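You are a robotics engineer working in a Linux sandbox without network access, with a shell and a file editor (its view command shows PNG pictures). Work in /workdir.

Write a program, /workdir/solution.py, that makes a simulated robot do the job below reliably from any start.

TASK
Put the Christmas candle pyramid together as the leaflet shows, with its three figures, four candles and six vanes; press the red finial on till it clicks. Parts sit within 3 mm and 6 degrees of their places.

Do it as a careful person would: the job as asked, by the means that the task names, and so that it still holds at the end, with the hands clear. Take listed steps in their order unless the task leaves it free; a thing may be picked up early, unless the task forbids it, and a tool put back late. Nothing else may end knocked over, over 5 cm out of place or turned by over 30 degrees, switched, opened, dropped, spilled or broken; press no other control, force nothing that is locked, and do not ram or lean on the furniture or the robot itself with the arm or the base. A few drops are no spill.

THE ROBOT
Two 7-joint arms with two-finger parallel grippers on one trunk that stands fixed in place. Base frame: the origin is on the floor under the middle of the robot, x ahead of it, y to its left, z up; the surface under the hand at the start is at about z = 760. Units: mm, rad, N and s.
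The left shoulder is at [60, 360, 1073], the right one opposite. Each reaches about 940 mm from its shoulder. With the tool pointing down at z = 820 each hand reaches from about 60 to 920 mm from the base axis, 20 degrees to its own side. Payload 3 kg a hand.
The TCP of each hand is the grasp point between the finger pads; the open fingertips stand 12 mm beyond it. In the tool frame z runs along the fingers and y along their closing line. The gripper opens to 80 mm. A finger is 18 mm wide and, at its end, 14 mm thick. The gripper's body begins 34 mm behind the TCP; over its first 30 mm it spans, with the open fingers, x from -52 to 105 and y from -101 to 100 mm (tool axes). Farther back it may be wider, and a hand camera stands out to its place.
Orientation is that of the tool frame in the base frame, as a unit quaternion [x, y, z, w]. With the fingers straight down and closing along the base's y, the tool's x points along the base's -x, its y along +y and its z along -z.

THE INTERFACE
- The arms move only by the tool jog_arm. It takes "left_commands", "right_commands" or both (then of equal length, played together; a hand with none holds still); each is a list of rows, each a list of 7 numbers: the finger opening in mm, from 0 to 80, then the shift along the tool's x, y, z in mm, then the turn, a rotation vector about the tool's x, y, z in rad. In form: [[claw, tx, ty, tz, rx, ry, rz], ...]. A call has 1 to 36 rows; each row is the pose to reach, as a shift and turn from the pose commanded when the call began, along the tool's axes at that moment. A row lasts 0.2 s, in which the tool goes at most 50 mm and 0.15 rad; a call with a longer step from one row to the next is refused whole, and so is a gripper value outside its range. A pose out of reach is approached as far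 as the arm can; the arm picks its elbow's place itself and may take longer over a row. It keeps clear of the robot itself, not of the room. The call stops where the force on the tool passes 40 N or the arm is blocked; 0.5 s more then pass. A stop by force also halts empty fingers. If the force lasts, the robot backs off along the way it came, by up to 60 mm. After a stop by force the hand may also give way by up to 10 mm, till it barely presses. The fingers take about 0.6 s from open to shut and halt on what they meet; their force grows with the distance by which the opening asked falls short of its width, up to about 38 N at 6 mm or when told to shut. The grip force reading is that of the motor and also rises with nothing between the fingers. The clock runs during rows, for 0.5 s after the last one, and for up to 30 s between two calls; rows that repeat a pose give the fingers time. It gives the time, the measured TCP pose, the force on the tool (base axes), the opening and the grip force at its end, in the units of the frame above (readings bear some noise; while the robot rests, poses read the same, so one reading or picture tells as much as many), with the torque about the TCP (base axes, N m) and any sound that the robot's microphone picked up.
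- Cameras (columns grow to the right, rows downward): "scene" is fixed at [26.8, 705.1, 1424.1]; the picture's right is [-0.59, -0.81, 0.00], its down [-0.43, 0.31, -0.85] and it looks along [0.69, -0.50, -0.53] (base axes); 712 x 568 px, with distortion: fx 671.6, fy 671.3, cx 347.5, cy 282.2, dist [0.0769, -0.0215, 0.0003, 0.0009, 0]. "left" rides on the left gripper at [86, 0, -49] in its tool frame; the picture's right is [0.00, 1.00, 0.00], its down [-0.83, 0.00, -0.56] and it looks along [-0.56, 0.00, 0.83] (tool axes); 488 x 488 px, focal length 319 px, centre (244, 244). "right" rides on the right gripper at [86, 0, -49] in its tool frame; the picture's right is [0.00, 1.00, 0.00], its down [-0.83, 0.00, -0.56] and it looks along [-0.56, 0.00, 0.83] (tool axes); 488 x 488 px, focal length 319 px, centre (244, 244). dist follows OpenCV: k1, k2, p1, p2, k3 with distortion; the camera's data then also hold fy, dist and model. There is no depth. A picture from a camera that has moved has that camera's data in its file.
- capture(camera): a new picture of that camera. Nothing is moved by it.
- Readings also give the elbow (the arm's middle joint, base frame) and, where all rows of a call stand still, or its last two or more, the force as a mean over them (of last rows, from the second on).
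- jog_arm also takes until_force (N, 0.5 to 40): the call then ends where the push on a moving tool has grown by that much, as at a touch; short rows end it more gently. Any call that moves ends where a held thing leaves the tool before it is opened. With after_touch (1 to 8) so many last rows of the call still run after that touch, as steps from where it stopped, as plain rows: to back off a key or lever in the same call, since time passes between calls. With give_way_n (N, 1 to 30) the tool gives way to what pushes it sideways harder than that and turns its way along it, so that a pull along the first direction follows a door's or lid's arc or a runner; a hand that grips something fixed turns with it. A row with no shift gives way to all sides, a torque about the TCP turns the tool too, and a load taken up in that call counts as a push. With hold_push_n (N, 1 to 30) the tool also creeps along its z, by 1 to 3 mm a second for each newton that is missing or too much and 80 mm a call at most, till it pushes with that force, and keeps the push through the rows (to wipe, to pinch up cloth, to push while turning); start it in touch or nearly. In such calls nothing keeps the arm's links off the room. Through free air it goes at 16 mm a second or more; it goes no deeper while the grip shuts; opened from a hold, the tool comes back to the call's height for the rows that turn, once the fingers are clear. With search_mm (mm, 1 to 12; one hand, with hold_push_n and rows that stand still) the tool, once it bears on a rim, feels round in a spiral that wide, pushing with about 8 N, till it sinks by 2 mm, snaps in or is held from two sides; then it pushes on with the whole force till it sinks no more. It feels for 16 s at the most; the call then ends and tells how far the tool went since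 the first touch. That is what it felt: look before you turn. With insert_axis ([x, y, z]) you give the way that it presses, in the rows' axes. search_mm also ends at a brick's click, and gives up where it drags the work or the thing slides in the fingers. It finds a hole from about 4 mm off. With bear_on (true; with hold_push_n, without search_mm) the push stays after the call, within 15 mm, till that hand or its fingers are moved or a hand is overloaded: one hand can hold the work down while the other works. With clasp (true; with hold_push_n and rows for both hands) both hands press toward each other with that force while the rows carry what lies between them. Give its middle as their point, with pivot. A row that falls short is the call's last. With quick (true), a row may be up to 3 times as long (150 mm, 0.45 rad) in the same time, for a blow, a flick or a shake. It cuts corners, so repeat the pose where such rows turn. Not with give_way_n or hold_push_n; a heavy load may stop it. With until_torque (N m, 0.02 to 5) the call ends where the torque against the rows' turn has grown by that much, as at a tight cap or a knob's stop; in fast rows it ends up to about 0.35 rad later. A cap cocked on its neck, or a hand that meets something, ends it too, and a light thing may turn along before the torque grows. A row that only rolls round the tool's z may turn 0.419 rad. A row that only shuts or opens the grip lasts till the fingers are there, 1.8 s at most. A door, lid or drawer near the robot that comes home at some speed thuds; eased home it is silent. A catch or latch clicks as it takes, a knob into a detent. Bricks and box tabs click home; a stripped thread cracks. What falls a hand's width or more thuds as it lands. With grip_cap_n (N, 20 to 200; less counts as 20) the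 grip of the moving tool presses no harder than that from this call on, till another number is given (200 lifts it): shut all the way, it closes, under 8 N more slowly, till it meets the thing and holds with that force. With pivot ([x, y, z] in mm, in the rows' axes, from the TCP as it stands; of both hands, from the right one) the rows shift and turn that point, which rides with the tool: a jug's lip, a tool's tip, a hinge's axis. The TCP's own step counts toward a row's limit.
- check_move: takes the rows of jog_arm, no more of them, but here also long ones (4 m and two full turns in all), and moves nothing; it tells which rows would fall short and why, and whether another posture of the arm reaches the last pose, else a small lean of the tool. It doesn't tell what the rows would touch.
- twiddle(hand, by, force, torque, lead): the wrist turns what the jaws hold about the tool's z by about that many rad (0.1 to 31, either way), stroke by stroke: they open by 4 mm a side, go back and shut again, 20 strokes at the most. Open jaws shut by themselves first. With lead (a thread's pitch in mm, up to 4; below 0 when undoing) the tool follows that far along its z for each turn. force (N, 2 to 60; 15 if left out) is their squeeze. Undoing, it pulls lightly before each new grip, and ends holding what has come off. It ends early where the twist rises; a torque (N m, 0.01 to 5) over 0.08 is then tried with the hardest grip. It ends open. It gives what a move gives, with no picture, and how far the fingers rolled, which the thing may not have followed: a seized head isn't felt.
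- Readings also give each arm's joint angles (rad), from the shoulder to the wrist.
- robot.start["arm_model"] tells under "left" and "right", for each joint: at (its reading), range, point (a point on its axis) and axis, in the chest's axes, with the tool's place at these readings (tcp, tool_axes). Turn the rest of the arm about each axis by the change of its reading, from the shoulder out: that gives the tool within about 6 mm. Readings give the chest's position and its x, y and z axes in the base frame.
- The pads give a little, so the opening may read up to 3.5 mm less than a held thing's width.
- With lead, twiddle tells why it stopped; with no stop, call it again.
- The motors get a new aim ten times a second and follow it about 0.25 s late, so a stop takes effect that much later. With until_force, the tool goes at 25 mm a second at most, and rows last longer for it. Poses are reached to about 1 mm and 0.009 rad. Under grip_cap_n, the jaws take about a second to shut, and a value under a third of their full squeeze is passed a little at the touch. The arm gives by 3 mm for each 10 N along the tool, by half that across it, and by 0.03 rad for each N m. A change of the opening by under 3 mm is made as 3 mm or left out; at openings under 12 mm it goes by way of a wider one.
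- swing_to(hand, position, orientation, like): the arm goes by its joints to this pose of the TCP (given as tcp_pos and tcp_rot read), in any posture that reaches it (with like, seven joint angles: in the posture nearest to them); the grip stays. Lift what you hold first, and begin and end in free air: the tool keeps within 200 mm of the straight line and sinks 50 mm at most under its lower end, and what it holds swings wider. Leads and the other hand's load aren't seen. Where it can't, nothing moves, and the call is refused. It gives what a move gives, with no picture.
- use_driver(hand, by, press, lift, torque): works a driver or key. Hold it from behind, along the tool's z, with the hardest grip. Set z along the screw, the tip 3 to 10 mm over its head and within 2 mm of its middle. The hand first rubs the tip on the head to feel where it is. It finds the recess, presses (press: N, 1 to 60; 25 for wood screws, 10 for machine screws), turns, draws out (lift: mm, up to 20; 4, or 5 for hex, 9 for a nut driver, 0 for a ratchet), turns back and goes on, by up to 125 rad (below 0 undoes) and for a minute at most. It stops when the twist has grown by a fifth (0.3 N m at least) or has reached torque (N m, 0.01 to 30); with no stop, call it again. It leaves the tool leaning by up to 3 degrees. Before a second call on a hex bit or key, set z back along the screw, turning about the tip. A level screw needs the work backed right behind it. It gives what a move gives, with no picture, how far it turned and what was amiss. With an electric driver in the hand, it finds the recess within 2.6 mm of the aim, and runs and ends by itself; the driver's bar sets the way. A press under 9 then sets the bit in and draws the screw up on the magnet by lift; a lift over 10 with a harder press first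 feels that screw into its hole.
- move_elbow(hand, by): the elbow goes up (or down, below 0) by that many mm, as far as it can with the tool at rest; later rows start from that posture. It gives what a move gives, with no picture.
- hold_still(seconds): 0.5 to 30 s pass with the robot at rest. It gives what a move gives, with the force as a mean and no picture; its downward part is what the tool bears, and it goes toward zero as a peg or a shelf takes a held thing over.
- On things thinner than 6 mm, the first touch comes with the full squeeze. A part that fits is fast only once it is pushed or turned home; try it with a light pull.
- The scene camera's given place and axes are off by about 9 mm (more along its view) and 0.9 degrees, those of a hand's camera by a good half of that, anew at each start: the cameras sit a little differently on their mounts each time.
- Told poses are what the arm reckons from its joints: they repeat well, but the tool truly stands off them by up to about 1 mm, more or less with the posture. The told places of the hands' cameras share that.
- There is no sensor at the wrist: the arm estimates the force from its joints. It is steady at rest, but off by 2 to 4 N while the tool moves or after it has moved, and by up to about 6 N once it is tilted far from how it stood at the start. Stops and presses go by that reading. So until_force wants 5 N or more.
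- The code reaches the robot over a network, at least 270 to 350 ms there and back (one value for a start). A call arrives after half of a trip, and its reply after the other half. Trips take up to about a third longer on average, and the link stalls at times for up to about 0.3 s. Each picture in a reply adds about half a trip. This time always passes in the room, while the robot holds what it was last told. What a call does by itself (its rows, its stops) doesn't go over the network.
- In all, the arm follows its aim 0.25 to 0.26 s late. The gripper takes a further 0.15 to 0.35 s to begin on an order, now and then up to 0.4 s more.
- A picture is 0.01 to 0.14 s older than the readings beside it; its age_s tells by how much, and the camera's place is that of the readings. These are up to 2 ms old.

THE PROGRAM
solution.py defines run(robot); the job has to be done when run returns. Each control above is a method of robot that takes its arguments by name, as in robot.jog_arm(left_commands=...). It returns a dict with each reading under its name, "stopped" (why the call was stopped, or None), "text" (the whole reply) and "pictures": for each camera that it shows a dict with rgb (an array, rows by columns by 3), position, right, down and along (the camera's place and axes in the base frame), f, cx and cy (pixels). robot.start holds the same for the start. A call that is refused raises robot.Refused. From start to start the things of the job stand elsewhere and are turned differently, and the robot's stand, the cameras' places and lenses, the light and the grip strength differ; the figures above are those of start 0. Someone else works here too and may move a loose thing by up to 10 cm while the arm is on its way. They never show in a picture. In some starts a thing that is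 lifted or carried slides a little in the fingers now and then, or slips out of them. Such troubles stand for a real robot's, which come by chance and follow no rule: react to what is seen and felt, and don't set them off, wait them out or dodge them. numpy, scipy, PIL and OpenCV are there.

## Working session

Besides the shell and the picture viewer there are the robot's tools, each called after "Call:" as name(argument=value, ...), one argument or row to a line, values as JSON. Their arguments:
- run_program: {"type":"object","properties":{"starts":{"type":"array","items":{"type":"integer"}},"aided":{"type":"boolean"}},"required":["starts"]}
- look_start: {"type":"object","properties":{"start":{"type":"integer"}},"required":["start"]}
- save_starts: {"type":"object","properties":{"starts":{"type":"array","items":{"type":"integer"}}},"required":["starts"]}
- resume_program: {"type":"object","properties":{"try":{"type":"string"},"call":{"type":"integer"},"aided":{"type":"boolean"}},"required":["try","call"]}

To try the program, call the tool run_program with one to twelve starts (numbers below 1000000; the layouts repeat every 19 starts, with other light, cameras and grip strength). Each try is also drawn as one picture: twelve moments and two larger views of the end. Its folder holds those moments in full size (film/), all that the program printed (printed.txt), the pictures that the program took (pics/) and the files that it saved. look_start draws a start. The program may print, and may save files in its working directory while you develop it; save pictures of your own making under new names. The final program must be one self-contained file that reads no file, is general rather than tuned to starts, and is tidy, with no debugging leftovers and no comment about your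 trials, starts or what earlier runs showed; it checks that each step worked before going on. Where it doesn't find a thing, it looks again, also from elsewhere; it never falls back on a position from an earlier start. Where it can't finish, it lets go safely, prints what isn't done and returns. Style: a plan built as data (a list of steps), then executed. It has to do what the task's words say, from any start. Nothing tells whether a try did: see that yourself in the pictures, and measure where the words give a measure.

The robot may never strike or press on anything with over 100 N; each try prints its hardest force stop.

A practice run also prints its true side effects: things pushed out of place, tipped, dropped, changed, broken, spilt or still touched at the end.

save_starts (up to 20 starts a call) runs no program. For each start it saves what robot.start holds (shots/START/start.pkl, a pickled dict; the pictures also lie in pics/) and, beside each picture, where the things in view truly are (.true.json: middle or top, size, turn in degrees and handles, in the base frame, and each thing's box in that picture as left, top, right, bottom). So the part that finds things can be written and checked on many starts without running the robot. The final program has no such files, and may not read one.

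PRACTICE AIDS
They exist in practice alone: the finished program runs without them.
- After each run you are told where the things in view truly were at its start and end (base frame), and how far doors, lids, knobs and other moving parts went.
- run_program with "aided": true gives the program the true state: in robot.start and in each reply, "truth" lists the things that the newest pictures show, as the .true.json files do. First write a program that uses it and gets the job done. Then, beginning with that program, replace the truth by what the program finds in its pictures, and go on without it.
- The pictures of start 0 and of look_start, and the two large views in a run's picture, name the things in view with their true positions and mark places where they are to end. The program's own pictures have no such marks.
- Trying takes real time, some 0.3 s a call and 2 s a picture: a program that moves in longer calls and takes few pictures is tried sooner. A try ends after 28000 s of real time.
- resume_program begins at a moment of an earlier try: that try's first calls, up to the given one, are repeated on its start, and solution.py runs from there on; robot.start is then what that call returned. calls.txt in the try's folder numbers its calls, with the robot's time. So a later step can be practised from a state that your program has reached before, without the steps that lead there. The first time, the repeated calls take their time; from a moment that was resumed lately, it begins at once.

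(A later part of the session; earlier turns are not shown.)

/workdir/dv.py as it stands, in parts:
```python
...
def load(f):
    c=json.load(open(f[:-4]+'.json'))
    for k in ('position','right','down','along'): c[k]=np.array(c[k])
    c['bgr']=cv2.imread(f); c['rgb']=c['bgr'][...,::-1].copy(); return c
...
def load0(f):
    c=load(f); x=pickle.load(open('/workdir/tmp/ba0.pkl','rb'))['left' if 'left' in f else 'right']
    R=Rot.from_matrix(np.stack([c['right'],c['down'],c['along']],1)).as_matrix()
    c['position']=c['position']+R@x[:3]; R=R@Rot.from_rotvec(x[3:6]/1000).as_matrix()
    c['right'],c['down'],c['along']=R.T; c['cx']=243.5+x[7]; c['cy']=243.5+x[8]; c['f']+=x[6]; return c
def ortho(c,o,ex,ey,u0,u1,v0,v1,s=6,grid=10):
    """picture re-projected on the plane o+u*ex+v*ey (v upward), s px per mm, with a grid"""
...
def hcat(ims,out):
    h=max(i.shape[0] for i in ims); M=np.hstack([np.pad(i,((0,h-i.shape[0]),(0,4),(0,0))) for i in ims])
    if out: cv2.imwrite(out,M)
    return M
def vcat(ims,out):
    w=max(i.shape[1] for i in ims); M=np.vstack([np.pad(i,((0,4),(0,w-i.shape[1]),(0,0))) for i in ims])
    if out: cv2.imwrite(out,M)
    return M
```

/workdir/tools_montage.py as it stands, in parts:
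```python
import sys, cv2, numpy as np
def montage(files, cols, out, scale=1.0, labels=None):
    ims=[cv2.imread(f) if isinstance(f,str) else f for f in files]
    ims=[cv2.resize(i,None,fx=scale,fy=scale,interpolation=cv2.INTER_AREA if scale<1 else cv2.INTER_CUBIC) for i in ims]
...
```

View /workdir/tmp/a.png

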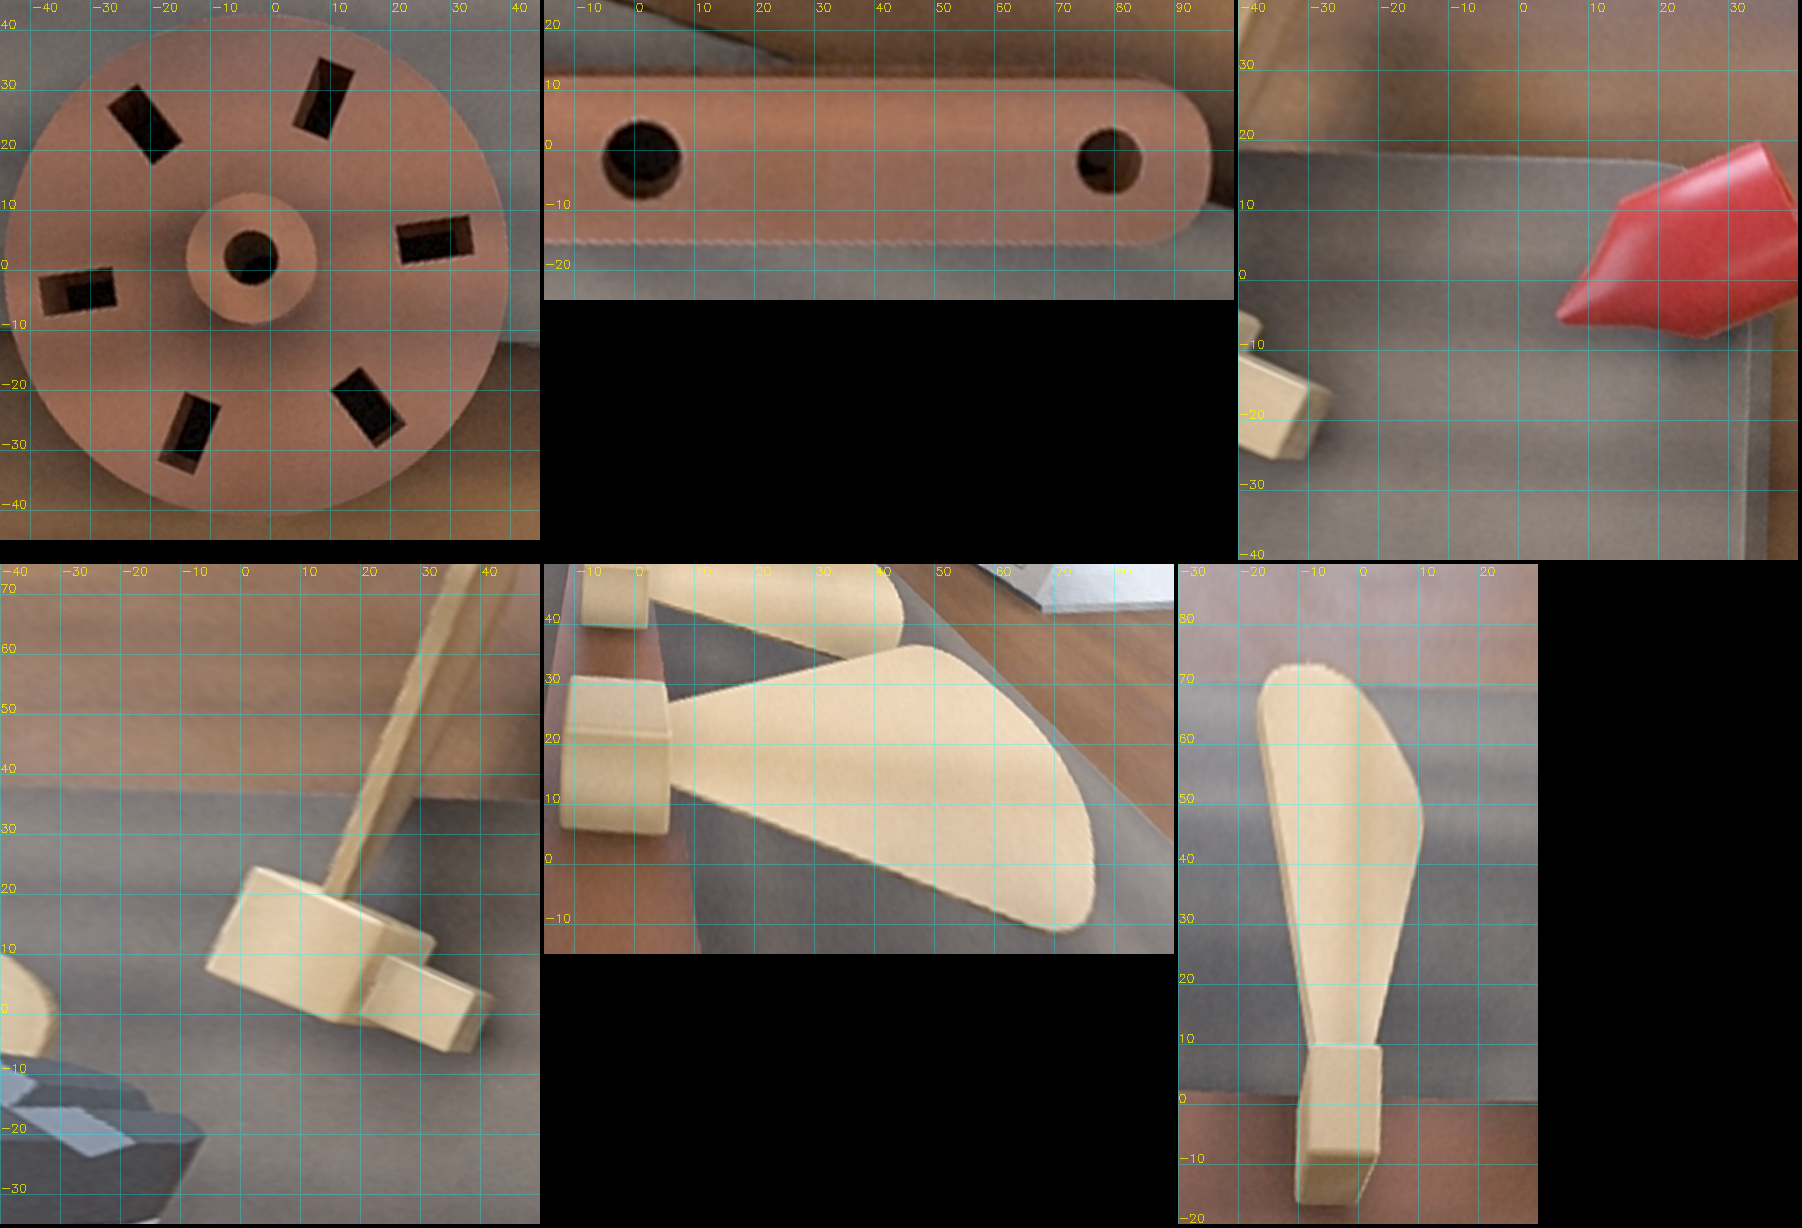

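```bash
cd /workdir; cat > src/a_geom.py <<'E'
import itertools

import cv2
import numpy as np
from scipy.spatial import ConvexHull
from scipy.spatial.transform import Rotation

# ---------------------------------------------------------------- poses (4 x 4, mm; angles in degrees)

UP = np.array([0.0, 0.0, 1.0])


def shift(x=0.0, y=0.0, z=0.0):
    pose = np.eye(4)
    pose[:3, 3] = x, y, z
    return pose


def turn(axis, degrees):
    pose = np.eye(4)
    i, j = {'x': (1, 2), 'y': (2, 0), 'z': (0, 1)}[axis]
    c, s = np.cos(np.radians(degrees)), np.sin(np.radians(degrees))
    pose[i, i], pose[i, j], pose[j, i], pose[j, j] = c, -s, s, c
    return pose


def pose_of(rotation, position):
    pose = np.eye(4)
    pose[:3, :3], pose[:3, 3] = rotation, position
    return pose


def from_vector(vector):
    """The pose for a shift and a rotation vector (rad)."""
    return pose_of(cv2.Rodrigues(np.array(vector[3:], float))[0], vector[:3])


def to_vector(pose):
    return np.r_[pose[:3, 3], Rotation.from_matrix(pose[:3, :3]).as_rotvec()]


def inv(pose):
    return pose_of(pose[:3, :3].T, -pose[:3, :3].T @ pose[:3, 3])


def apply(pose, points):
    return np.asarray(points, float) @ pose[:3, :3].T + pose[:3, 3]


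def unit(vectors):
    return vectors / np.maximum(np.linalg.norm(vectors, axis=-1, keepdims=True), 1e-9)


def yaw_of(pose):
    return np.degrees(np.arctan2(pose[1, 0], pose[0, 0]))


def tilt_of(pose):
    return np.degrees(np.arccos(np.clip(pose[2, 2], -1, 1)))


def angle_between(a, b):
    return np.degrees(np.arccos(np.clip((np.sum(a[:3, :3] * b[:3, :3]) - 1) / 2, -1, 1)))


def distance(a, b):
    return np.linalg.norm(a[:3, 3] - b[:3, 3])


# ---------------------------------------------------------------- shapes

class Shape:
    """A rigid thing: its edges, to match with pictures, and convex solids, to hide things and keep clear of.

    An edge is a row of its two ends, the normals of its two faces and whether it is a crease."""

    def __init__(self, edges=(), solids=()):
        self.edges = np.array(edges, float).reshape(-1, 13)
        self.solids = [np.array(solid, float) for solid in solids]
        self._planes = None

    def __add__(self, other):
        return Shape(np.vstack([self.edges, other.edges]), self.solids + other.solids)

    def at(self, pose):
        e, rotation = self.edges, pose[:3, :3].T
        edges = np.c_[apply(pose, e[:, :3]), apply(pose, e[:, 3:6]), e[:, 6:9] @ rotation, e[:, 9:12] @ rotation,
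                      e[:, 12]]
        return Shape(edges, [apply(pose, solid) for solid in self.solids])

    def copies(self, poses):
        return sum((self.at(pose) for pose in poses), Shape())

    def _prepare(self):
        if self._planes is None:
            groups = [np.unique(ConvexHull(solid).equations.round(5), axis=0) for solid in self.solids]
            self._planes = np.vstack(groups)
            self._starts = np.cumsum([0] + [len(group) for group in groups[:-1]])
            self.corners = np.vstack(self.solids)
            self.low, self.high = self.corners.min(0), self.corners.max(0)
            self.middle, self.radius = (self.low + self.high) / 2, np.linalg.norm(self.high - self.low) / 2
        return self

    def hides(self, eye, points, grow):
        """Which of the points does the shape, grown by so many mm, hide from the eye?"""
        self._prepare()
        hidden = np.zeros(len(points), bool)
        rays = points - eye
        along = np.clip((rays @ (self.middle - eye)) / (rays * rays).sum(1), 0, 1)
        near = np.linalg.norm(eye + along[:, None] * rays - self.middle, axis=1) < self.radius + 2
        if near.any():
            rate = rays[near] @ self._planes[:, :3].T
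            cut = (grow - self._planes[:, :3] @ eye - self._planes[:, 3]) / np.where(rate == 0, 1e-9, rate)
            enter = np.maximum.reduceat(np.where(rate < 0, cut, 0), self._starts, axis=1)
            leave = np.minimum.reduceat(np.where(rate >= 0, cut, 1), self._starts, axis=1)
            hidden[near] = (enter < np.minimum(leave, 1)).any(1)
        return hidden

    def gap(self, points):
        """About how far each point is from the shape; below 0 inside."""
        self._prepare()
        heights = points @ self._planes[:, :3].T + self._planes[:, 3]
        return np.maximum.reduceat(heights, self._starts, axis=1).min(1)


def circle(radius, sides=32):
    angles = 2 * np.pi * np.arange(sides) / sides
    return radius * np.c_[np.cos(angles), np.sin(angles)]


def rectangle(length, width, corner=0.0):
    signs = [(1, 1), (-1, 1), (-1, -1), (1, -1)]
    if not corner:
        return np.array(signs) * [length / 2, width / 2]
    arcs = circle(corner, 24)
    return np.array([np.multiply(sign, [length / 2 - corner, width / 2 - corner]) + arcs[(6 * k + i) % 24]
                     for k, sign in enumerate(signs) for i in range(7)])


def at_height(outline, z):
    return np.c_[outline, np.full(len(outline), z)]


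def edge_rows(start, end, normal_a, normal_b):
    normal_a, normal_b = np.broadcast_to(normal_a, start.shape), np.broadcast_to(normal_b, start.shape)
    return np.c_[start, end, normal_a, normal_b, (normal_a * normal_b).sum(1) < np.cos(np.radians(35))]


def loft(rings):
    """A body through level rings that run counter-clockwise; rings that go down again line a bore."""
    rings = np.array(rings, float)
    after = np.roll(rings, -1, axis=1)
    sides = unit(np.cross(after[1:] - rings[:-1], rings[1:] - after[:-1]))
    faces = [-UP] + list(sides) + [UP]
    edges = [edge_rows(rings[k], after[k], faces[k], faces[k + 1]) for k in range(len(rings))]
    edges += [edge_rows(rings[k], rings[k + 1], sides[k], np.roll(sides[k], 1, axis=0)) for k in range(len(sides))]
    solids = [np.vstack(rings[k:k + 2]) for k in range(len(sides)) if rings[k + 1, 0, 2] > rings[k, 0, 2]]
    return Shape(np.vstack(edges), solids)


def lathe(profile, sides=32):
    return loft([at_height(circle(radius, sides), z) for radius, z in profile])


def prism(outline, low, high):
    return loft([at_height(outline, low), at_height(outline, high)])


def box(x0, x1, y0, y1, z0, z1):
    return prism(rectangle(x1 - x0, y1 - y0) + [(x0 + x1) / 2, (y0 + y1) / 2], z0, z1)


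def hole(outline, z, facing=1):
    """The rim of a hole in a level face."""
    ring = at_height(outline, z)
    edges = edge_rows(ring, np.roll(ring, -1, axis=0), facing * UP, facing * UP)
    edges[:, 12] = 1
    return Shape(edges)


def around(count, radius, first=0.0, z=0.0):
    return [turn('z', first + 360 * k / count) @ shift(radius, 0, z) for k in range(count)]


E
cat > src/b_fit.py <<'E'
# ---------------------------------------------------------------- matching shapes with pictures

class Guess:
    """A pose that pictures may correct: how far off it may be, along and about its own axes (mm, degrees)."""

    def __init__(self, pose, spread=None):
        self.pose = pose.copy()
        self.trust(spread)

    def trust(self, spread):
        self.prior = self.pose.copy()
        self.spread = None
        if spread is not None:
            spread = np.repeat(spread, 6 // len(spread)).astype(float)
            self.spread = np.r_[spread[:3], np.radians(spread[3:])]
        return self


def chained(chain):
    pose = np.eye(4)
    for guess in chain:
        pose = pose @ guess.pose
    return pose


class Picture:
    """A hand camera's picture; chain leads from the base frame to the camera, covers are things in its way."""

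    def __init__(self, data, chain, covers=()):
        self.rgb = cv2.GaussianBlur(np.asarray(data['rgb'], np.float32), (0, 0), 0.6)
        self.focal, self.centre = data['f'], np.array([data['cx'], data['cy']]) - 0.5
        self.size = np.array(self.rgb.shape[1::-1])
        self.chain, self.covers = list(chain), list(covers)

    @property
    def pose(self):
        return chained(self.chain)

    def pixels(self, seen):
        """Where points, given in the camera's frame, show."""
        return self.centre + self.focal * seen[..., :2] / np.maximum(seen[..., 2:], 1)

    def project(self, points):
        return self.pixels(apply(inv(self.pose), points))

    def on_level(self, pixels, z):
        pixels, pose = np.atleast_2d(pixels), self.pose
        rays = np.c_[(pixels - self.centre) / self.focal, np.ones(len(pixels))] @ pose[:3, :3].T
        return pose[:3, 3] + rays * (z - pose[2, 3]) / np.minimum(rays[:, 2:], -1e-3)

    def inside(self, pixels, margin=3):
        return ((pixels > margin) & (pixels < self.size - 1 - margin)).all(-1)

    def sample(self, pixels, layer=None):
        pixels = np.asarray(pixels, np.float32)
        return cv2.remap(self.rgb if layer is None else layer, pixels[..., 0], pixels[..., 1], cv2.INTER_LINEAR,
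                         borderMode=cv2.BORDER_REPLICATE)

    def covered(self, points, but=None):
        hidden, eye = np.zeros(len(points), bool), self.pose[:3, 3]
        for shape, chain in self.covers:
            if chain[-1] is not but:
                back = inv(chained(chain))
                hidden |= shape.hides(apply(back, eye), apply(back, points), 0.7)
        return hidden


def visible_edges(picture, shape, chain, most=400):
    """Points along the edges that show: in the shape's frame, as pixels, and the edges' normals in the picture."""
    placed = chained(chain)
    view = inv(picture.pose) @ placed
    eye, e = inv(view)[:3, 3], shape.edges
    sight = unit(eye - (e[:, :3] + e[:, 3:6]) / 2)
    facing_a, facing_b = (sight * e[:, 6:9]).sum(1), (sight * e[:, 9:12]).sum(1)
    e = e[((facing_a > 0) != (facing_b > 0)) | ((e[:, 12] > 0) & (np.minimum(facing_a, facing_b) > 0.1))]
    start, end = apply(view, e[:, :3]), apply(view, e[:, 3:6])
    run = picture.pixels(end) - picture.pixels(start)
    lengths = np.minimum(np.linalg.norm(run, axis=1), 600) * (np.minimum(start[:, 2], end[:, 2]) > 20)
    total = np.cumsum(np.r_[0, lengths])
    marks = np.arange(0.5, total[-1], max(2.0, total[-1] / most))
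    which = np.searchsorted(total, marks, side='right') - 1
    points = e[which, :3] + ((marks - total[which]) / lengths[which])[:, None] * (e[which, 3:6] - e[which, :3])
    pixels = picture.pixels(apply(view, points))
    normals = unit(run[which] @ [[0, 1.0], [-1.0, 0]])
    shows = picture.inside(pixels)
    if shape.solids:
        shows[shows] = ~shape.hides(eye, points[shows], -0.15)
    shows[shows] = ~picture.covered(apply(placed, points[shows]), chain[-1])
    return points[shows], pixels[shows], normals[shows]


def edge_offsets(picture, pixels, normals, reach):
    """How far along each normal the likeliest edge lies, and how clear it is (0 to 1)."""
    steps = np.arange(-np.ceil(reach) - 1.5, np.ceil(reach) + 1.6, 0.5)
    lines = pixels[:, None] + steps[:, None] * normals[:, None]
    along = (normals @ [[0, 1.0], [-1.0, 0]])[:, None]
    colours = (picture.sample(lines - along) + picture.sample(lines) + picture.sample(lines + along)) / 3
    slope = np.linalg.norm(colours[:, 2:] - colours[:, :-2], axis=2) / (60 + colours[:, 1:-1].mean(2))
    before, here, after = slope[:, :-2], slope[:, 1:-1], slope[:, 2:]
    offsets = steps[2:-2] + 0.25 * (before - after) / np.minimum(before - 2 * here + after, -1e-6)
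    clear = np.where((here > before) & (here >= after), here ** 2 / (here ** 2 + 0.07 ** 2), 0)
    best = np.argmax(np.minimum(here, 0.5) ** 0.3 * clear * np.exp(-(steps[2:-2] / reach) ** 2), axis=1)
    rows = np.arange(len(pixels))
    return np.clip(offsets[rows, best], -reach - 1, reach + 1), clear[rows, best]


def rates(picture, chain, points, normals, columns):
    """How the edge points move along their normals with each guess that is free."""
    camera, world = picture.pose, apply(chained(chain), points)
    seen = apply(inv(camera), world)
    pull = np.c_[normals, -(normals * seen[:, :2]).sum(1) / seen[:, 2]] * picture.focal / seen[:, 2:]
    pull = pull @ camera[:3, :3].T
    table = np.zeros((len(points), 6 * len(columns)))
    for sign, links in ((1, chain), (-1, picture.chain)):
        pose = np.eye(4)
        for guess in links:
            pose = pose @ guess.pose
            if guess in columns:
                local = pull @ pose[:3, :3]
                table[:, columns[guess]:columns[guess] + 6] += sign * np.c_[
                    local, np.cross(apply(inv(pose), world), local)]
    return table


def fit(sightings, reaches=(4, 3, 2, 1.5, 1.5), most=400):
    """Corrects all free guesses till the shapes' edges lie on those in the pictures.

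    A sighting is (picture, shape, chain). Gives the share of each one's edges that match, and their counts."""
    free = list({guess: 0 for picture, _, chain in sightings for guess in picture.chain + list(chain)
                 if guess.spread is not None})
    columns = {guess: 6 * k for k, guess in enumerate(free)}
    stiffness = np.concatenate([guess.spread for guess in free] + [[]]) ** -2.0
    shares, counts = np.zeros(len(sightings)), np.zeros(len(sightings))
    for reach in reaches:
        tables, offsets, clears, owners = [], [], [], []
        for k, (picture, shape, chain) in enumerate(sightings):
            points, pixels, normals = visible_edges(picture, shape, chain, most)
            counts[k] = len(points)
            if len(points):
                offset, clear = edge_offsets(picture, pixels, normals, reach)
                tables.append(rates(picture, chain, points, normals, columns))
                offsets.append(offset), clears.append(clear), owners.append(np.full(len(points), k))
        if not tables:
            break
        table, offset, clear, owner = map(np.concatenate, (tables, offsets, clears, owners))
        strayed = np.concatenate([to_vector(inv(guess.prior) @ guess.pose) for guess in free] + [[]])
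        step, miss = np.zeros(len(strayed)), offset
        for width in (reach, reach / 2, reach / 3, reach / 4) if free else ():
            weight = 2.0 * clear / (1 + (miss / width) ** 2) ** 2 / max(1.0, reach / 2) ** 2
            step = np.linalg.solve(table.T @ (table * weight[:, None]) + np.diag(stiffness),
                                   table.T @ (weight * offset) - stiffness * strayed)
            miss = offset - table @ step
        for guess, column in columns.items():
            guess.pose = guess.pose @ from_vector(step[column:column + 6])
        shares = np.bincount(owner, clear * np.exp(-(miss / 0.9) ** 2), len(sightings)) / np.maximum(counts, 1)
    return shares, counts


E
cat src/a_geom.py src/b_fit.py > eng.py
cat > dv2.py <<'E'
from eng import *
import json, glob, pickle
from dv import hcat, vcat
np.set_printoptions(precision=2, suppress=True, linewidth=170)
NOM=pose_of(np.array([[0,1,0],[-0.8274,0,-0.5617],[-0.5617,0,0.8274]]).T,[86,0,-49]); NOM[:3,:3]=Rotation.from_matrix(NOM[:3,:3]).as_matrix()
def pic(f,mount,spread=(0.4,0.03)):
    c=json.load(open(f[:-4]+'.json')); c['rgb']=cv2.imread(f)[...,::-1]
    cam=pose_of(Rotation.from_matrix(np.array([c['right'],c['down'],c['along']]).T).as_matrix(),c['position'])
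    p=Picture(c,[Guess(cam@inv(NOM),spread),mount]); p.raw=c['rgb']; p.name=f.split('/')[-1][:5]; return p
def mount0(side,spread=None):
    x=pickle.load(open('/workdir/tmp/ba0.pkl','rb'))[side]
    return Guess(NOM@from_vector(np.r_[x[:3],x[3:6]/1000+np.array([x[8],-x[7],0])/319]),spread)
def draw(p,items,size=400,pad=12,col=(0,255,0),full=False):
    pts=[visible_edges(p,s,c,900)[1] for s,c in items]; P=np.vstack(pts)
    if full or not len(P): lo=np.zeros(2); w=p.size.max()
    else: w=(P.max(0)-P.min(0)).max()+2*pad; lo=(P.max(0)+P.min(0))/2-w/2
    s=size/w; im=cv2.warpAffine(np.ascontiguousarray(getattr(p,'raw',p.rgb.astype('u1'))[...,::-1]),np.array([[s,0,-lo[0]*s],[0,s,-lo[1]*s]]),(size,size),flags=cv2.INTER_CUBIC)
    im=(255*(im/255.)**0.8).astype('u1')
    for q in (P-lo)*s: cv2.circle(im,tuple(int(round(v*8)) for v in q),7 if s>2.5 else 3,col,-1,cv2.LINE_AA,3)
    cv2.putText(im,getattr(p,'name',''),(3,14),0,0.5,(0,255,255),1); return im
def grid(ims,cols,out='/workdir/tmp/a.png'):
    return vcat([hcat(ims[i:i+cols],None) for i in range(0,len(ims),cols)],out)
def pp(T): return '%s yaw %.1f tilt %.1f'%(T[:3,3],yaw_of(T),tilt_of(T))
def fit_params(make,P,free,sight,iters=4,reach=1.5,sig=1.0):
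    """joint fit of shape parameters P[free] and free guesses. sight: (picture, chain)"""
    for it in range(iters):
        S=make(P); ss=[(p,S,c) for p,c in sight]; sh,ct=fit(ss,(reach,reach))
        G=list({g:0 for p,c in sight for g in p.chain+c if g.spread is not None}); cols={g:6*k for k,g in enumerate(G)}
        D=[(make({**P,k:P[k]+1e-3}).edges[:,:6]-S.edges[:,:6])/1e-3 for k in free]; Js=[];O=[];C=[]
        a,b=S.edges[:,:3],S.edges[:,3:6]
        for p,c in sight:
            X,px,n=visible_edges(p,S,c,600)
            if not len(X): continue
            t=np.clip(((X[:,None]-a)*(b-a)).sum(2)/np.maximum(((b-a)**2).sum(1),1e-9),0,1); w=np.linalg.norm(a+t[...,None]*(b-a)-X[:,None],axis=2).argmin(1); t=t[np.arange(len(X)),w][:,None]
            T=chained(c); J2=np.stack([((p.project(apply(T,X+1e-3*((1-t)*d[w,:3]+t*d[w,3:])))-px)*n).sum(1)/1e-3 for d in D],1)
            o,cl=edge_offsets(p,px,n,reach); Js.append(np.c_[rates(p,c,X,n,cols),J2]);O.append(o);C.append(cl)
        J,O,C=map(np.concatenate,(Js,O,C)); st=np.r_[np.concatenate([g.spread for g in G])**-2.,np.full(len(free),sig**-2)]
        x0=np.r_[np.concatenate([to_vector(inv(g.prior)@g.pose) for g in G]),np.zeros(len(free))]; m=O
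        for wd in (reach,reach/2,reach/3,reach/3):
            w=2*C/(1+(m/wd)**2)**2; H=J.T@(J*w[:,None])+np.diag(st); x=np.linalg.solve(H,J.T@(w*O)-st*x0); m=O-J@x
        for g,k in cols.items(): g.pose=g.pose@from_vector(x[k:k+6])
        for k,d in zip(free,x[6*len(G):]): P[k]+=d
    sd=np.sqrt(np.diag(np.linalg.inv(H)))[6*len(G):]
    print(' '.join('%s=%.2f(%.2f)'%(k,P[k],s) for k,s in zip(free,sd)),'| shares',sh); return make(P)
E
cat > m1.py <<'E'
from dv2 import *
def base(P):
    cup=lathe([(P['fl'],P['top']),(P['fl'],P['top']+1),(P['co'],P['top']+1),(P['co'],P['ch']),(P['cc'],P['ch']),(P['ci'],P['ch']-1.2),(P['ci'],20)])
    return (lathe([(P['R'],0),(P['R'],P['top'])],96)+cup.copies(around(4,P['cr'],45))+hole(circle(P['hr']),P['top']).copies(around(2,P['hd'],90))
      +lathe([(P['bo'],P['top']),(P['bo'],P['bh']),(P['bc'],P['bh']),(P['bi'],P['bh']-1.2),(P['bi'],10)]))
P=dict(fl=17,top=18,co=10.5,ch=33,cc=8.7,ci=7.4,R=115,cr=93,hr=5.4,hd=78,bo=16,bh=22,bc=7.7,bi=6.4)
ml,mr=mount0('left',(2,.2)),mount0('right',(2,.2))
Lp={int(f[-12:-9]):pic(f,ml) for f in sorted(glob.glob('runs/007_start0/pics/*_left.png'))}
Rp={int(f[-13:-10]):pic(f,mr) for f in sorted(glob.glob('runs/007_start0/pics/*_right.png'))}
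fing=box(-11,11,39,62,-40,13)+box(-11,11,-62,-39,-40,13)
for p in list(Lp.values())+list(Rp.values()): p.covers=[(fing,p.chain[:1])]
B=Guess(shift(770,120,760),(.5,.5,.05,.01,.01,.3))
s=[(Lp[k],[B]) for k in Lp if k<=38]+[(Rp[k],[B]) for k in (0,78,80,83,85,88,95,116)]
print(fit([(p,base(P),c) for p,c in s])[0])
S=fit_params(base,P,list(P),s); print(pp(B.pose),to_vector(inv(NOM)@ml.pose)*[1,1,1,1e3,1e3,1e3],to_vector(inv(NOM)@mr.pose)*[1,1,1,1e3,1e3,1e3])
ims=[draw(Lp[23],[(S,[B])],600)]
def tt(P):
    return lathe([(P['R'],0),(P['R'],P['t'])],64)+lathe([(P['bo'],P['t']),(P['bo'],P['h']),(P['bc'],P['h']),(P['bi'],P['h']-1),(P['bi'],10)])+hole(circle(P['rr']),P['t']).copies(around(3,P['rd'],180))
P=dict(R=60,t=10,bo=12,h=30,bc=7.5,bi=6.5,rr=13.5,rd=40); T=Guess(shift(700,350,770),(1,1,.05,.01,.01,1))
s=[(Lp[k],[T]) for k in (0,43,45,47,50,52)]; fit([(p,tt(P),c) for p,c in s]); S=fit_params(tt,P,list(P),s); print(pp(T.pose))
ml.trust(None)
def hub(P):
    return lathe([(P['R'],0),(P['R'],P['t'])],48)+lathe([(P['bo'],P['t']),(P['bo'],P['h'])])+hole(circle(P['bi']),P['h'])+hole(rectangle(P['sl'],P['sw']),P['t']).copies(around(6,P['sd']))
P=dict(R=42,t=16,bo=10,h=26,bi=4.3,sl=12.6,sw=6.6,sd=30); T=Guess(shift(630,-90,770)@turn('z',-82),(1,1,.05,.01,.01,1))
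s=[(Rp[k],[T]) for k in (0,78,80,83,85,88,90,93,95)]; fit([(p,hub(P),c) for p,c in s]); S=fit_params(hub,P,list(P),s); print(pp(T.pose)); ims.append(draw(Rp[90],[(S,[T])],600))
def beam(P):
    return prism(rectangle(P['L'],P['W'],P['c']),0,P['t'])+hole(circle(P['m']),P['t'])+hole(circle(P['h']),P['t']).copies(around(2,P['d']))
P=dict(L=188,W=28,c=12,t=12,m=6.6,h=5.4,d=78); T=Guess(shift(636,-262,770)@turn('z',107),(1,1,.05,.01,.01,1))
s=[(Rp[k],[T]) for k in (0,78,100,102,105)]; fit([(p,beam(P),c) for p,c in s]); S=fit_params(beam,P,list(P),s); print(pp(T.pose))
print(to_vector(inv(NOM)@mr.pose)*[1,1,1,1e3,1e3,1e3]); mr.trust(None)
def blade(P):
    xs=[9,P['x1'],P['x2'],P['x3'],P['x4'],P['x5']]; ws=[P['w0'],P['w1'],P['w2'],P['w3'],P['w4'],P['w5']]
    return np.array([(x,-w) for x,w in zip(xs,ws)]+[(x,w) for x,w in zip(xs,ws)][::-1])
def vane(P):
    return (box(-P['bl']/2,P['bl']/2,-P['bw']/2,P['bw']/2,0,P['bh'])+box(-P['tl']/2,P['tl']/2,-P['tw']/2,P['tw']/2,-P['th'],0)
      +prism(blade(P),-P['bt']/2,P['bt']/2).at(shift(0,0,P['bz'])@turn('x',P['an'])))
P=dict(bl=18,bw=12,bh=20,tl=12,tw=6,th=15,bt=2,bz=12,an=-30,w0=5.5,x1=62,w1=17.5,x2=68,w2=17.5,x3=73,w3=15,x4=77.5,w4=9.5,x5=80,w5=3)
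V=[Guess(shift(778,-52-51*k,785)@turn('z',-2),(2,2,1,1,1,2)) for k in range(4)]
ims+=[draw(Rp[k],[(vane(P),[v]) for v in V],600) for k in (109,114)]
pickle.dump((ml.pose,mr.pose),open('tmp/m0.pkl','wb'))
grid(ims,2)
E
time python3 m1.py
```

```text
[0.63 0.61 0.62 0.64 0.64 0.62 0.64 0.56 0.49 0.59 0.56 0.5  0.42 0.59 0.49 0.5  0.49 0.47 0.54 0.52 0.55 0.51 0.48 0.47]
fl=16.93(0.02) top=15.70(0.09) co=10.54(0.02) ch=30.64(0.09) cc=8.54(0.02) ci=7.30(0.99) R=115.09(0.09) cr=93.62(0.07) hr=5.14(0.04) hd=78.11(0.09) bo=16.17(0.03) bh=19.52(0.10) bc=7.19(0.08) bi=6.38(1.00) | shares [0.67 0.68 0.72 0.73 0.7  0.7  0.71 0.66 0.64 0.65 0.64 0.55 0.49 0.56 0.61 0.62 0.52 0.49 0.57 0.59 0.63 0.57 0.48 0.5 ]
[770.4  120.32 760.02] yaw -0.1 tilt 0.0 [-1.75 -5.75 11.   -5.95  2.28  4.29] [ -2.7   -0.11   0.41   4.2  -10.66  -4.19]
R=60.31(0.12) t=10.73(0.06) bo=11.51(0.04) h=29.80(0.09) bc=7.42(0.07) bi=6.46(1.00) rr=13.36(0.03) rd=40.11(0.08) | shares [0.83 0.9  0.9  0.9  0.9  0.76]
[700.37 350.17 770.01] yaw 0.0 tilt 0.0
R=42.19(0.09) t=16.95(0.08) bo=10.07(0.03) h=25.93(0.11) bi=4.01(0.04) sl=12.08(0.05) sw=6.20(0.03) sd=30.08(0.07) | shares [0.74 0.77 0.78 0.75 0.77 0.76 0.78 0.8  0.78]
[630.28 -89.28 770.  ] yaw -81.8 tilt 0.0
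L=190.58(0.44) W=28.10(0.08) c=12.51(0.22) t=11.40(0.08) m=6.35(0.05) h=5.19(0.05) d=78.08(0.19) | shares [0.75 0.75 0.76 0.78 0.8 ]
[ 636.19 -261.45  770.  ] yaw 106.8 tilt 0.0
[ -2.84   0.29  -1.63   2.2  -10.95  -4.98]
real	0m11.535s
user	0m18.453s
sys	0m0.932s
```

View /workdir/tmp/a.png

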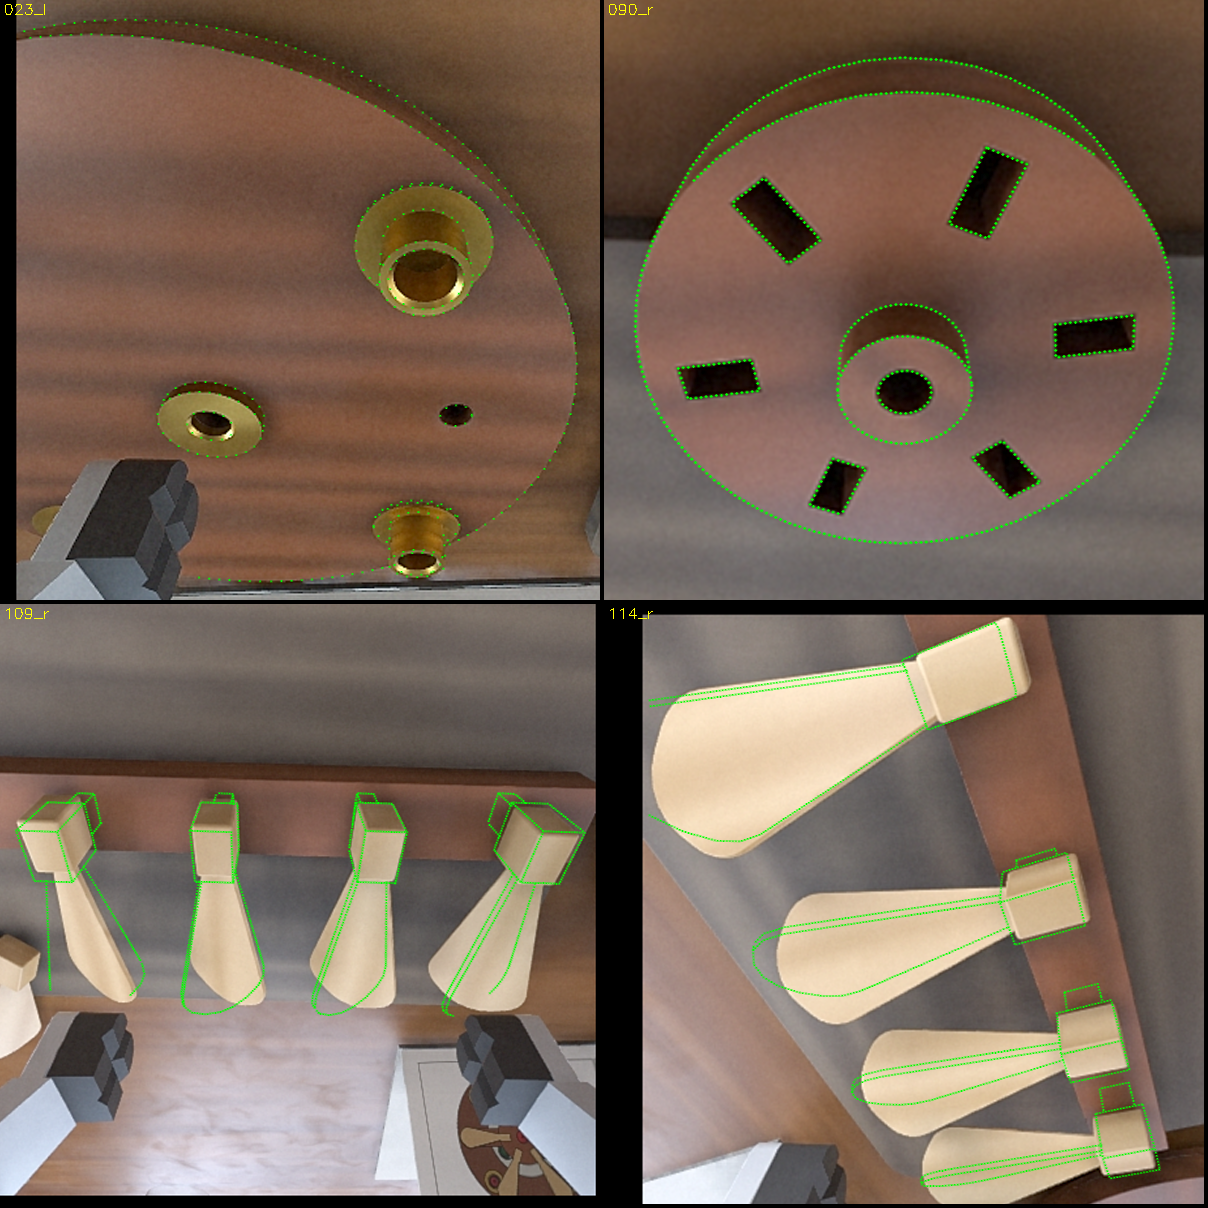

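```bash
cd /workdir; python3 - <<'E'
s=open('src/b_fit.py').read()
s=s.replace("""    slope = np.linalg.norm(colours[:, 2:] - colours[:, :-2], axis=2) / (60 + colours[:, 1:-1].mean(2))
    before, here, after = slope[:, :-2], slope[:, 1:-1], slope[:, 2:]
    offsets = steps[2:-2] + 0.25 * (before - after) / np.minimum(before - 2 * here + after, -1e-6)
    clear = np.where((here > before) & (here >= after), here ** 2 / (here ** 2 + 0.07 ** 2), 0)
    best = np.argmax(np.minimum(here, 0.5) ** 0.3 * clear * np.exp(-(steps[2:-2] / reach) ** 2), axis=1)
""","""    slope = np.linalg.norm(colours[:, 2:] - colours[:, :-2], axis=2)
    before, here, after = slope[:, :-2], slope[:, 1:-1], slope[:, 2:]
    offsets = steps[2:-2] + 0.25 * (before - after) / np.minimum(before - 2 * here + after, -1e-6)
    contrast = here / (60 + colours[:, 2:-2].mean(2))
    clear = np.where((here > before) & (here >= after), contrast ** 2 / (contrast ** 2 + 0.06 ** 2), 0)
    best = np.argmax(np.minimum(contrast, 0.5) ** 0.3 * clear * np.exp(-(steps[2:-2] / reach) ** 2), axis=1)
""")
open('src/b_fit.py','w').write(s)
s=open('m1.py').read()
s=s.replace("def base(P):","import sys\nGAM=float(sys.argv[1])\ndef base(P):")
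s=s.replace("lathe([(P['R'],0),(P['R'],P['top'])],96)+","Shape([],lathe([(P['R'],0),(P['R'],P['top'])],96).solids)+hole(circle(P['R'],96),P['top'])+")
s=s.replace("B=Guess(","for p in list(Lp.values())+list(Rp.values()): p.rgb=cv2.GaussianBlur((255*(p.raw/255.)**GAM).astype('f4'),(0,0),.6)\nB=Guess(")
s=s.replace("S=fit_params(base,P,list(P),s)","S=fit_params(base,P,[k for k in P if k not in('ch','ci','bi')],s)").replace("an=-30","an=30")
s=s.replace("ims+=[draw(Rp[k],[(vane(P),[v]) for v in V],600) for k in (109,114)]","""rack=box(-14,14,-290,30,-15,0).at(shift(778,-52,785)@turn('z',-2))
for k in (109,112,114,116,119,128,131): Rp[k].covers+=[(rack,[Guess(np.eye(4))])]+[(vane(P),[v]) for v in V]
W=Guess(pose_of(Rotation.align_vectors([[.93,-.37,.12],[.37,.93,0]],[[1,0,0],[0,0,1]])[0].as_matrix(),[845.5,-261.5,776]),(3,8))
s=[(Rp[k],[v]) for k in (109,112,114,116,119,128) for v in V]+[(Rp[k],[W]) for k in (128,131,133,135,138,140)]
fit([(p,vane(P),c) for p,c in s],(8,8,6,6,4,3,2)); S=fit_params(vane,P,[k for k in P if k not in('x1','x2','x3','w4','w5')],s,8,2)
for v in V+[W]: print(pp(v.pose))
ims=[draw(Rp[k],[(S,[v]) for v in V],500) for k in (109,114)]+[draw(Rp[k],[(S,[W])],500) for k in (128,138)]""")
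open('m1.py','w').write(s)
E
cat src/a_geom.py src/b_fit.py > eng.py; python3 m1.py 2.2 | cut -c1-230; python3 m1.py 1 | cut -c1-230
```

```text
[0.63 0.62 0.62 0.66 0.61 0.59 0.64 0.53 0.49 0.6  0.48 0.51 0.37 0.54 0.47 0.53 0.62 0.58 0.66 0.8  0.74 0.73 0.62 0.65]
fl=16.80(0.03) top=18.04(0.04) co=10.51(0.02) cc=8.57(0.02) R=114.94(0.09) cr=93.51(0.07) hr=5.41(0.03) hd=78.05(0.08) bo=16.10(0.03) bh=21.98(0.05) bc=7.32(0.05) | shares [0.66 0.71 0.7  0.73 0.7  0.68 0.71 0.65 0.64 0.65 0.57 0.
[770.3  120.31 760.01] yaw -0.1 tilt 0.0 [-1.75 -4.42  9.06 -5.41  2.04  4.39] [ -2.89   0.47  -1.41   1.89 -10.22  -4.41]
R=60.08(0.12) t=10.81(0.06) bo=11.52(0.03) h=29.90(0.09) bc=7.44(0.05) bi=6.45(1.00) rr=13.44(0.03) rd=40.05(0.08) | shares [0.89 0.94 0.94 0.94 0.93 0.8 ]
[700.35 350.28 770.01] yaw 0.0 tilt 0.0
R=42.05(0.09) t=16.98(0.09) bo=10.00(0.03) h=26.02(0.11) bi=4.28(0.04) sl=12.55(0.05) sw=6.74(0.03) sd=30.04(0.07) | shares [0.76 0.79 0.79 0.79 0.8  0.8  0.78 0.83 0.79]
[630.33 -89.32 770.  ] yaw -81.8 tilt 0.0
L=190.03(0.44) W=27.87(0.07) c=12.14(0.21) t=11.86(0.09) m=6.78(0.05) h=5.57(0.04) d=78.06(0.18) | shares [0.75 0.75 0.76 0.72 0.75]
[ 636.5  -261.57  770.  ] yaw 106.8 tilt 0.0
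[ -3.18   0.18  -1.97  -0.23 -10.04  -4.  ]
bl=18.54(0.03) bw=11.81(0.02) bh=18.69(0.06) tl=10.31(0.06) tw=6.80(0.14) th=13.48(0.06) bt=1.72(0.03) bz=12.33(0.06) an=29.09(0.12) w0=5.39(0.01) w1=18.39(0.01) w2=18.23(0.05) w3=14.68(0.11) x4=77.16(0.10) x5=80.15(0.09) | shares
[779.49 -50.97 784.86] yaw -1.8 tilt 2.8
[ 778.01 -102.37  784.77] yaw -1.7 tilt 2.6
[ 776.51 -153.82  784.88] yaw -1.6 tilt 2.6
[ 775.02 -204.93  784.85] yaw -1.7 tilt 2.6
[ 847.63 -264.94  775.02] yaw -28.0 tilt 80.2
[0.68 0.65 0.65 0.69 0.64 0.64 0.66 0.59 0.52 0.66 0.56 0.56 0.44 0.62 0.51 0.57 0.65 0.61 0.65 0.77 0.75 0.71 0.62 0.61]
fl=16.84(0.02) top=18.03(0.04) co=10.52(0.02) cc=8.57(0.02) R=115.00(0.09) cr=93.56(0.07) hr=5.32(0.04) hd=78.07(0.08) bo=16.12(0.03) bh=21.95(0.05) bc=7.31(0.06) | shares [0.72 0.75 0.75 0.77 0.74 0.73 0.74 0.69 0.68 0.68 0.64 0.
[770.28 120.3  760.01] yaw -0.1 tilt 0.0 [-1.75 -4.46  9.   -5.52  2.05  4.67] [ -2.79   0.81  -1.39   2.83 -10.38  -4.21]
R=60.10(0.12) t=10.79(0.06) bo=11.51(0.03) h=29.88(0.09) bc=7.43(0.06) bi=6.45(1.00) rr=13.43(0.03) rd=40.05(0.08) | shares [0.87 0.93 0.91 0.93 0.93 0.8 ]
[700.35 350.26 770.01] yaw 0.0 tilt 0.0
R=42.11(0.09) t=16.99(0.08) bo=10.03(0.03) h=26.00(0.10) bi=4.15(0.04) sl=12.34(0.05) sw=6.50(0.03) sd=30.06(0.07) | shares [0.8  0.83 0.82 0.79 0.81 0.8  0.82 0.84 0.83]
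[630.3 -89.3 770. ] yaw -81.8 tilt 0.0
L=190.27(0.44) W=27.96(0.07) c=12.30(0.21) t=11.65(0.07) m=6.60(0.05) h=5.40(0.04) d=78.08(0.18) | shares [0.79 0.8  0.8  0.81 0.84]
[ 636.35 -261.5   770.  ] yaw 106.8 tilt 0.0
[ -3.02   0.3   -1.81   1.21 -10.45  -4.49]
bl=18.63(0.03) bw=11.83(0.02) bh=17.51(0.04) tl=10.59(0.06) tw=6.38(0.12) th=13.52(0.06) bt=1.67(0.03) bz=11.02(0.04) an=29.00(0.10) w0=5.44(0.01) w1=18.42(0.01) w2=18.28(0.06) w3=14.80(0.11) x4=77.26(0.10) x5=80.23(0.09) | shares
[779.56 -50.88 785.76] yaw -1.8 tilt 2.9
[ 778.1  -102.28  785.71] yaw -1.7 tilt 2.5
[ 776.58 -153.72  785.87] yaw -1.6 tilt 2.5
[ 775.12 -204.84  785.87] yaw -1.7 tilt 2.5
[ 847.5  -264.51  775.72] yaw -27.8 tilt 76.5
```

View /workdir/tmp/a.png

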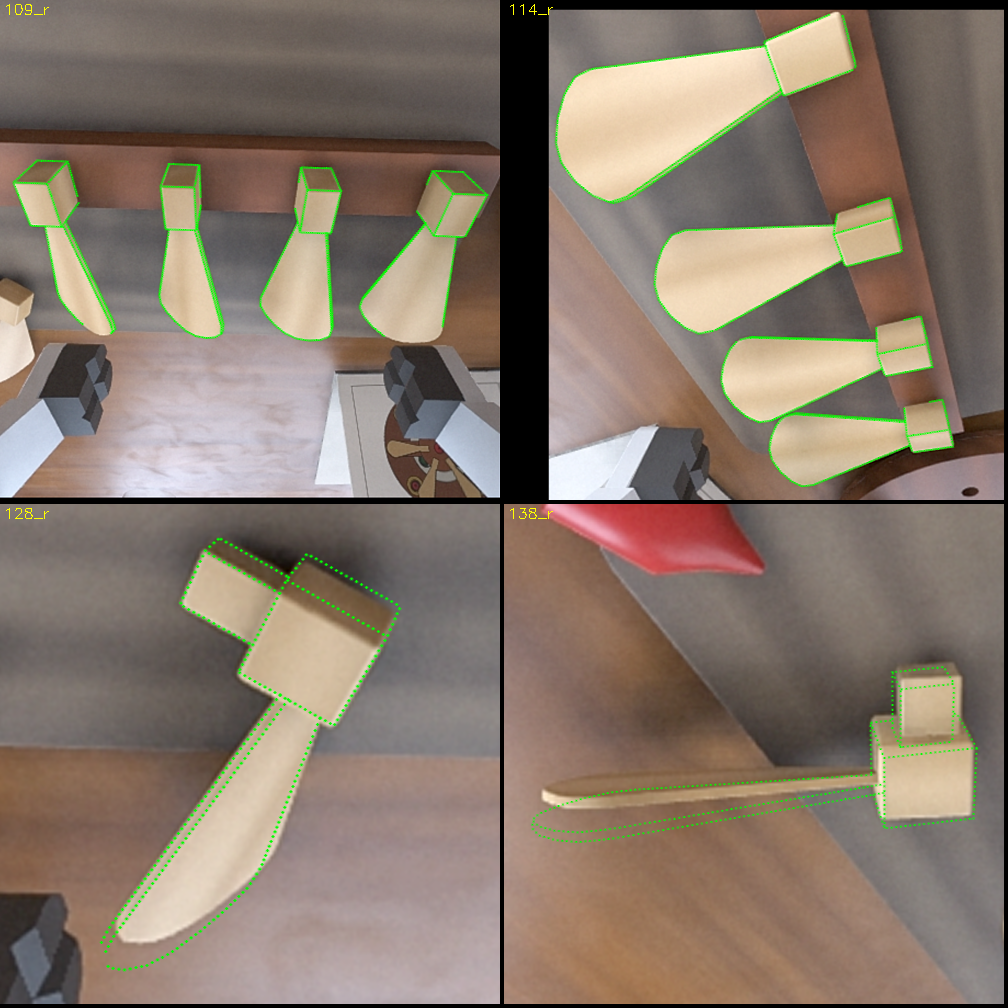

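```bash
cd /workdir; python3 - <<'E'
from dv2 import *
ims=[]
def crop(a,x0,y0,w=150,h=130,s=5):
    a=a[y0:y0+h,x0:x0+w].astype('f4'); a=cv2.resize(a,None,fx=s,fy=s,interpolation=cv2.INTER_CUBIC); a=(255*(np.clip(a,0,255)/255)**0.6).astype('u1')
    for x in range(0,w,20): cv2.putText(a,str(x0+x),(x*s,10),0,.4,(0,255,255),1); cv2.line(a,(x*s+2,12),(x*s+2,20),(0,255,255),1)
    for y in range(20,h,20): cv2.putText(a,str(y0+y),(10,y*s+5),0,.4,(0,255,255),1); cv2.line(a,(0,y*s+2),(8,y*s+2),(0,255,255),1)
    return a
a=np.median([cv2.imread(f) for f in glob.glob('runs/007_start0/pics/*_left.png')],0)
ims=[crop(a,0,358),crop(cv2.imread('runs/008_start0/pics/052_left.png'),70,358)]
from dv import load0,ortho
c=load0('runs/008_start0/pics/024_right.png'); d=load0('runs/008_start0/pics/038_right.png')
r2=[ortho(c,[500,91,1000],[1,0,0],[0,0,1],20,110,-20,50,6),ortho(d,[500,40,1000],[1,0,0],[0,0,1],-110,65,-20,110,4)]
vcat([hcat(ims,None),hcat(r2,None)],'tmp/a.png')
E
```

```text
(no output)
```

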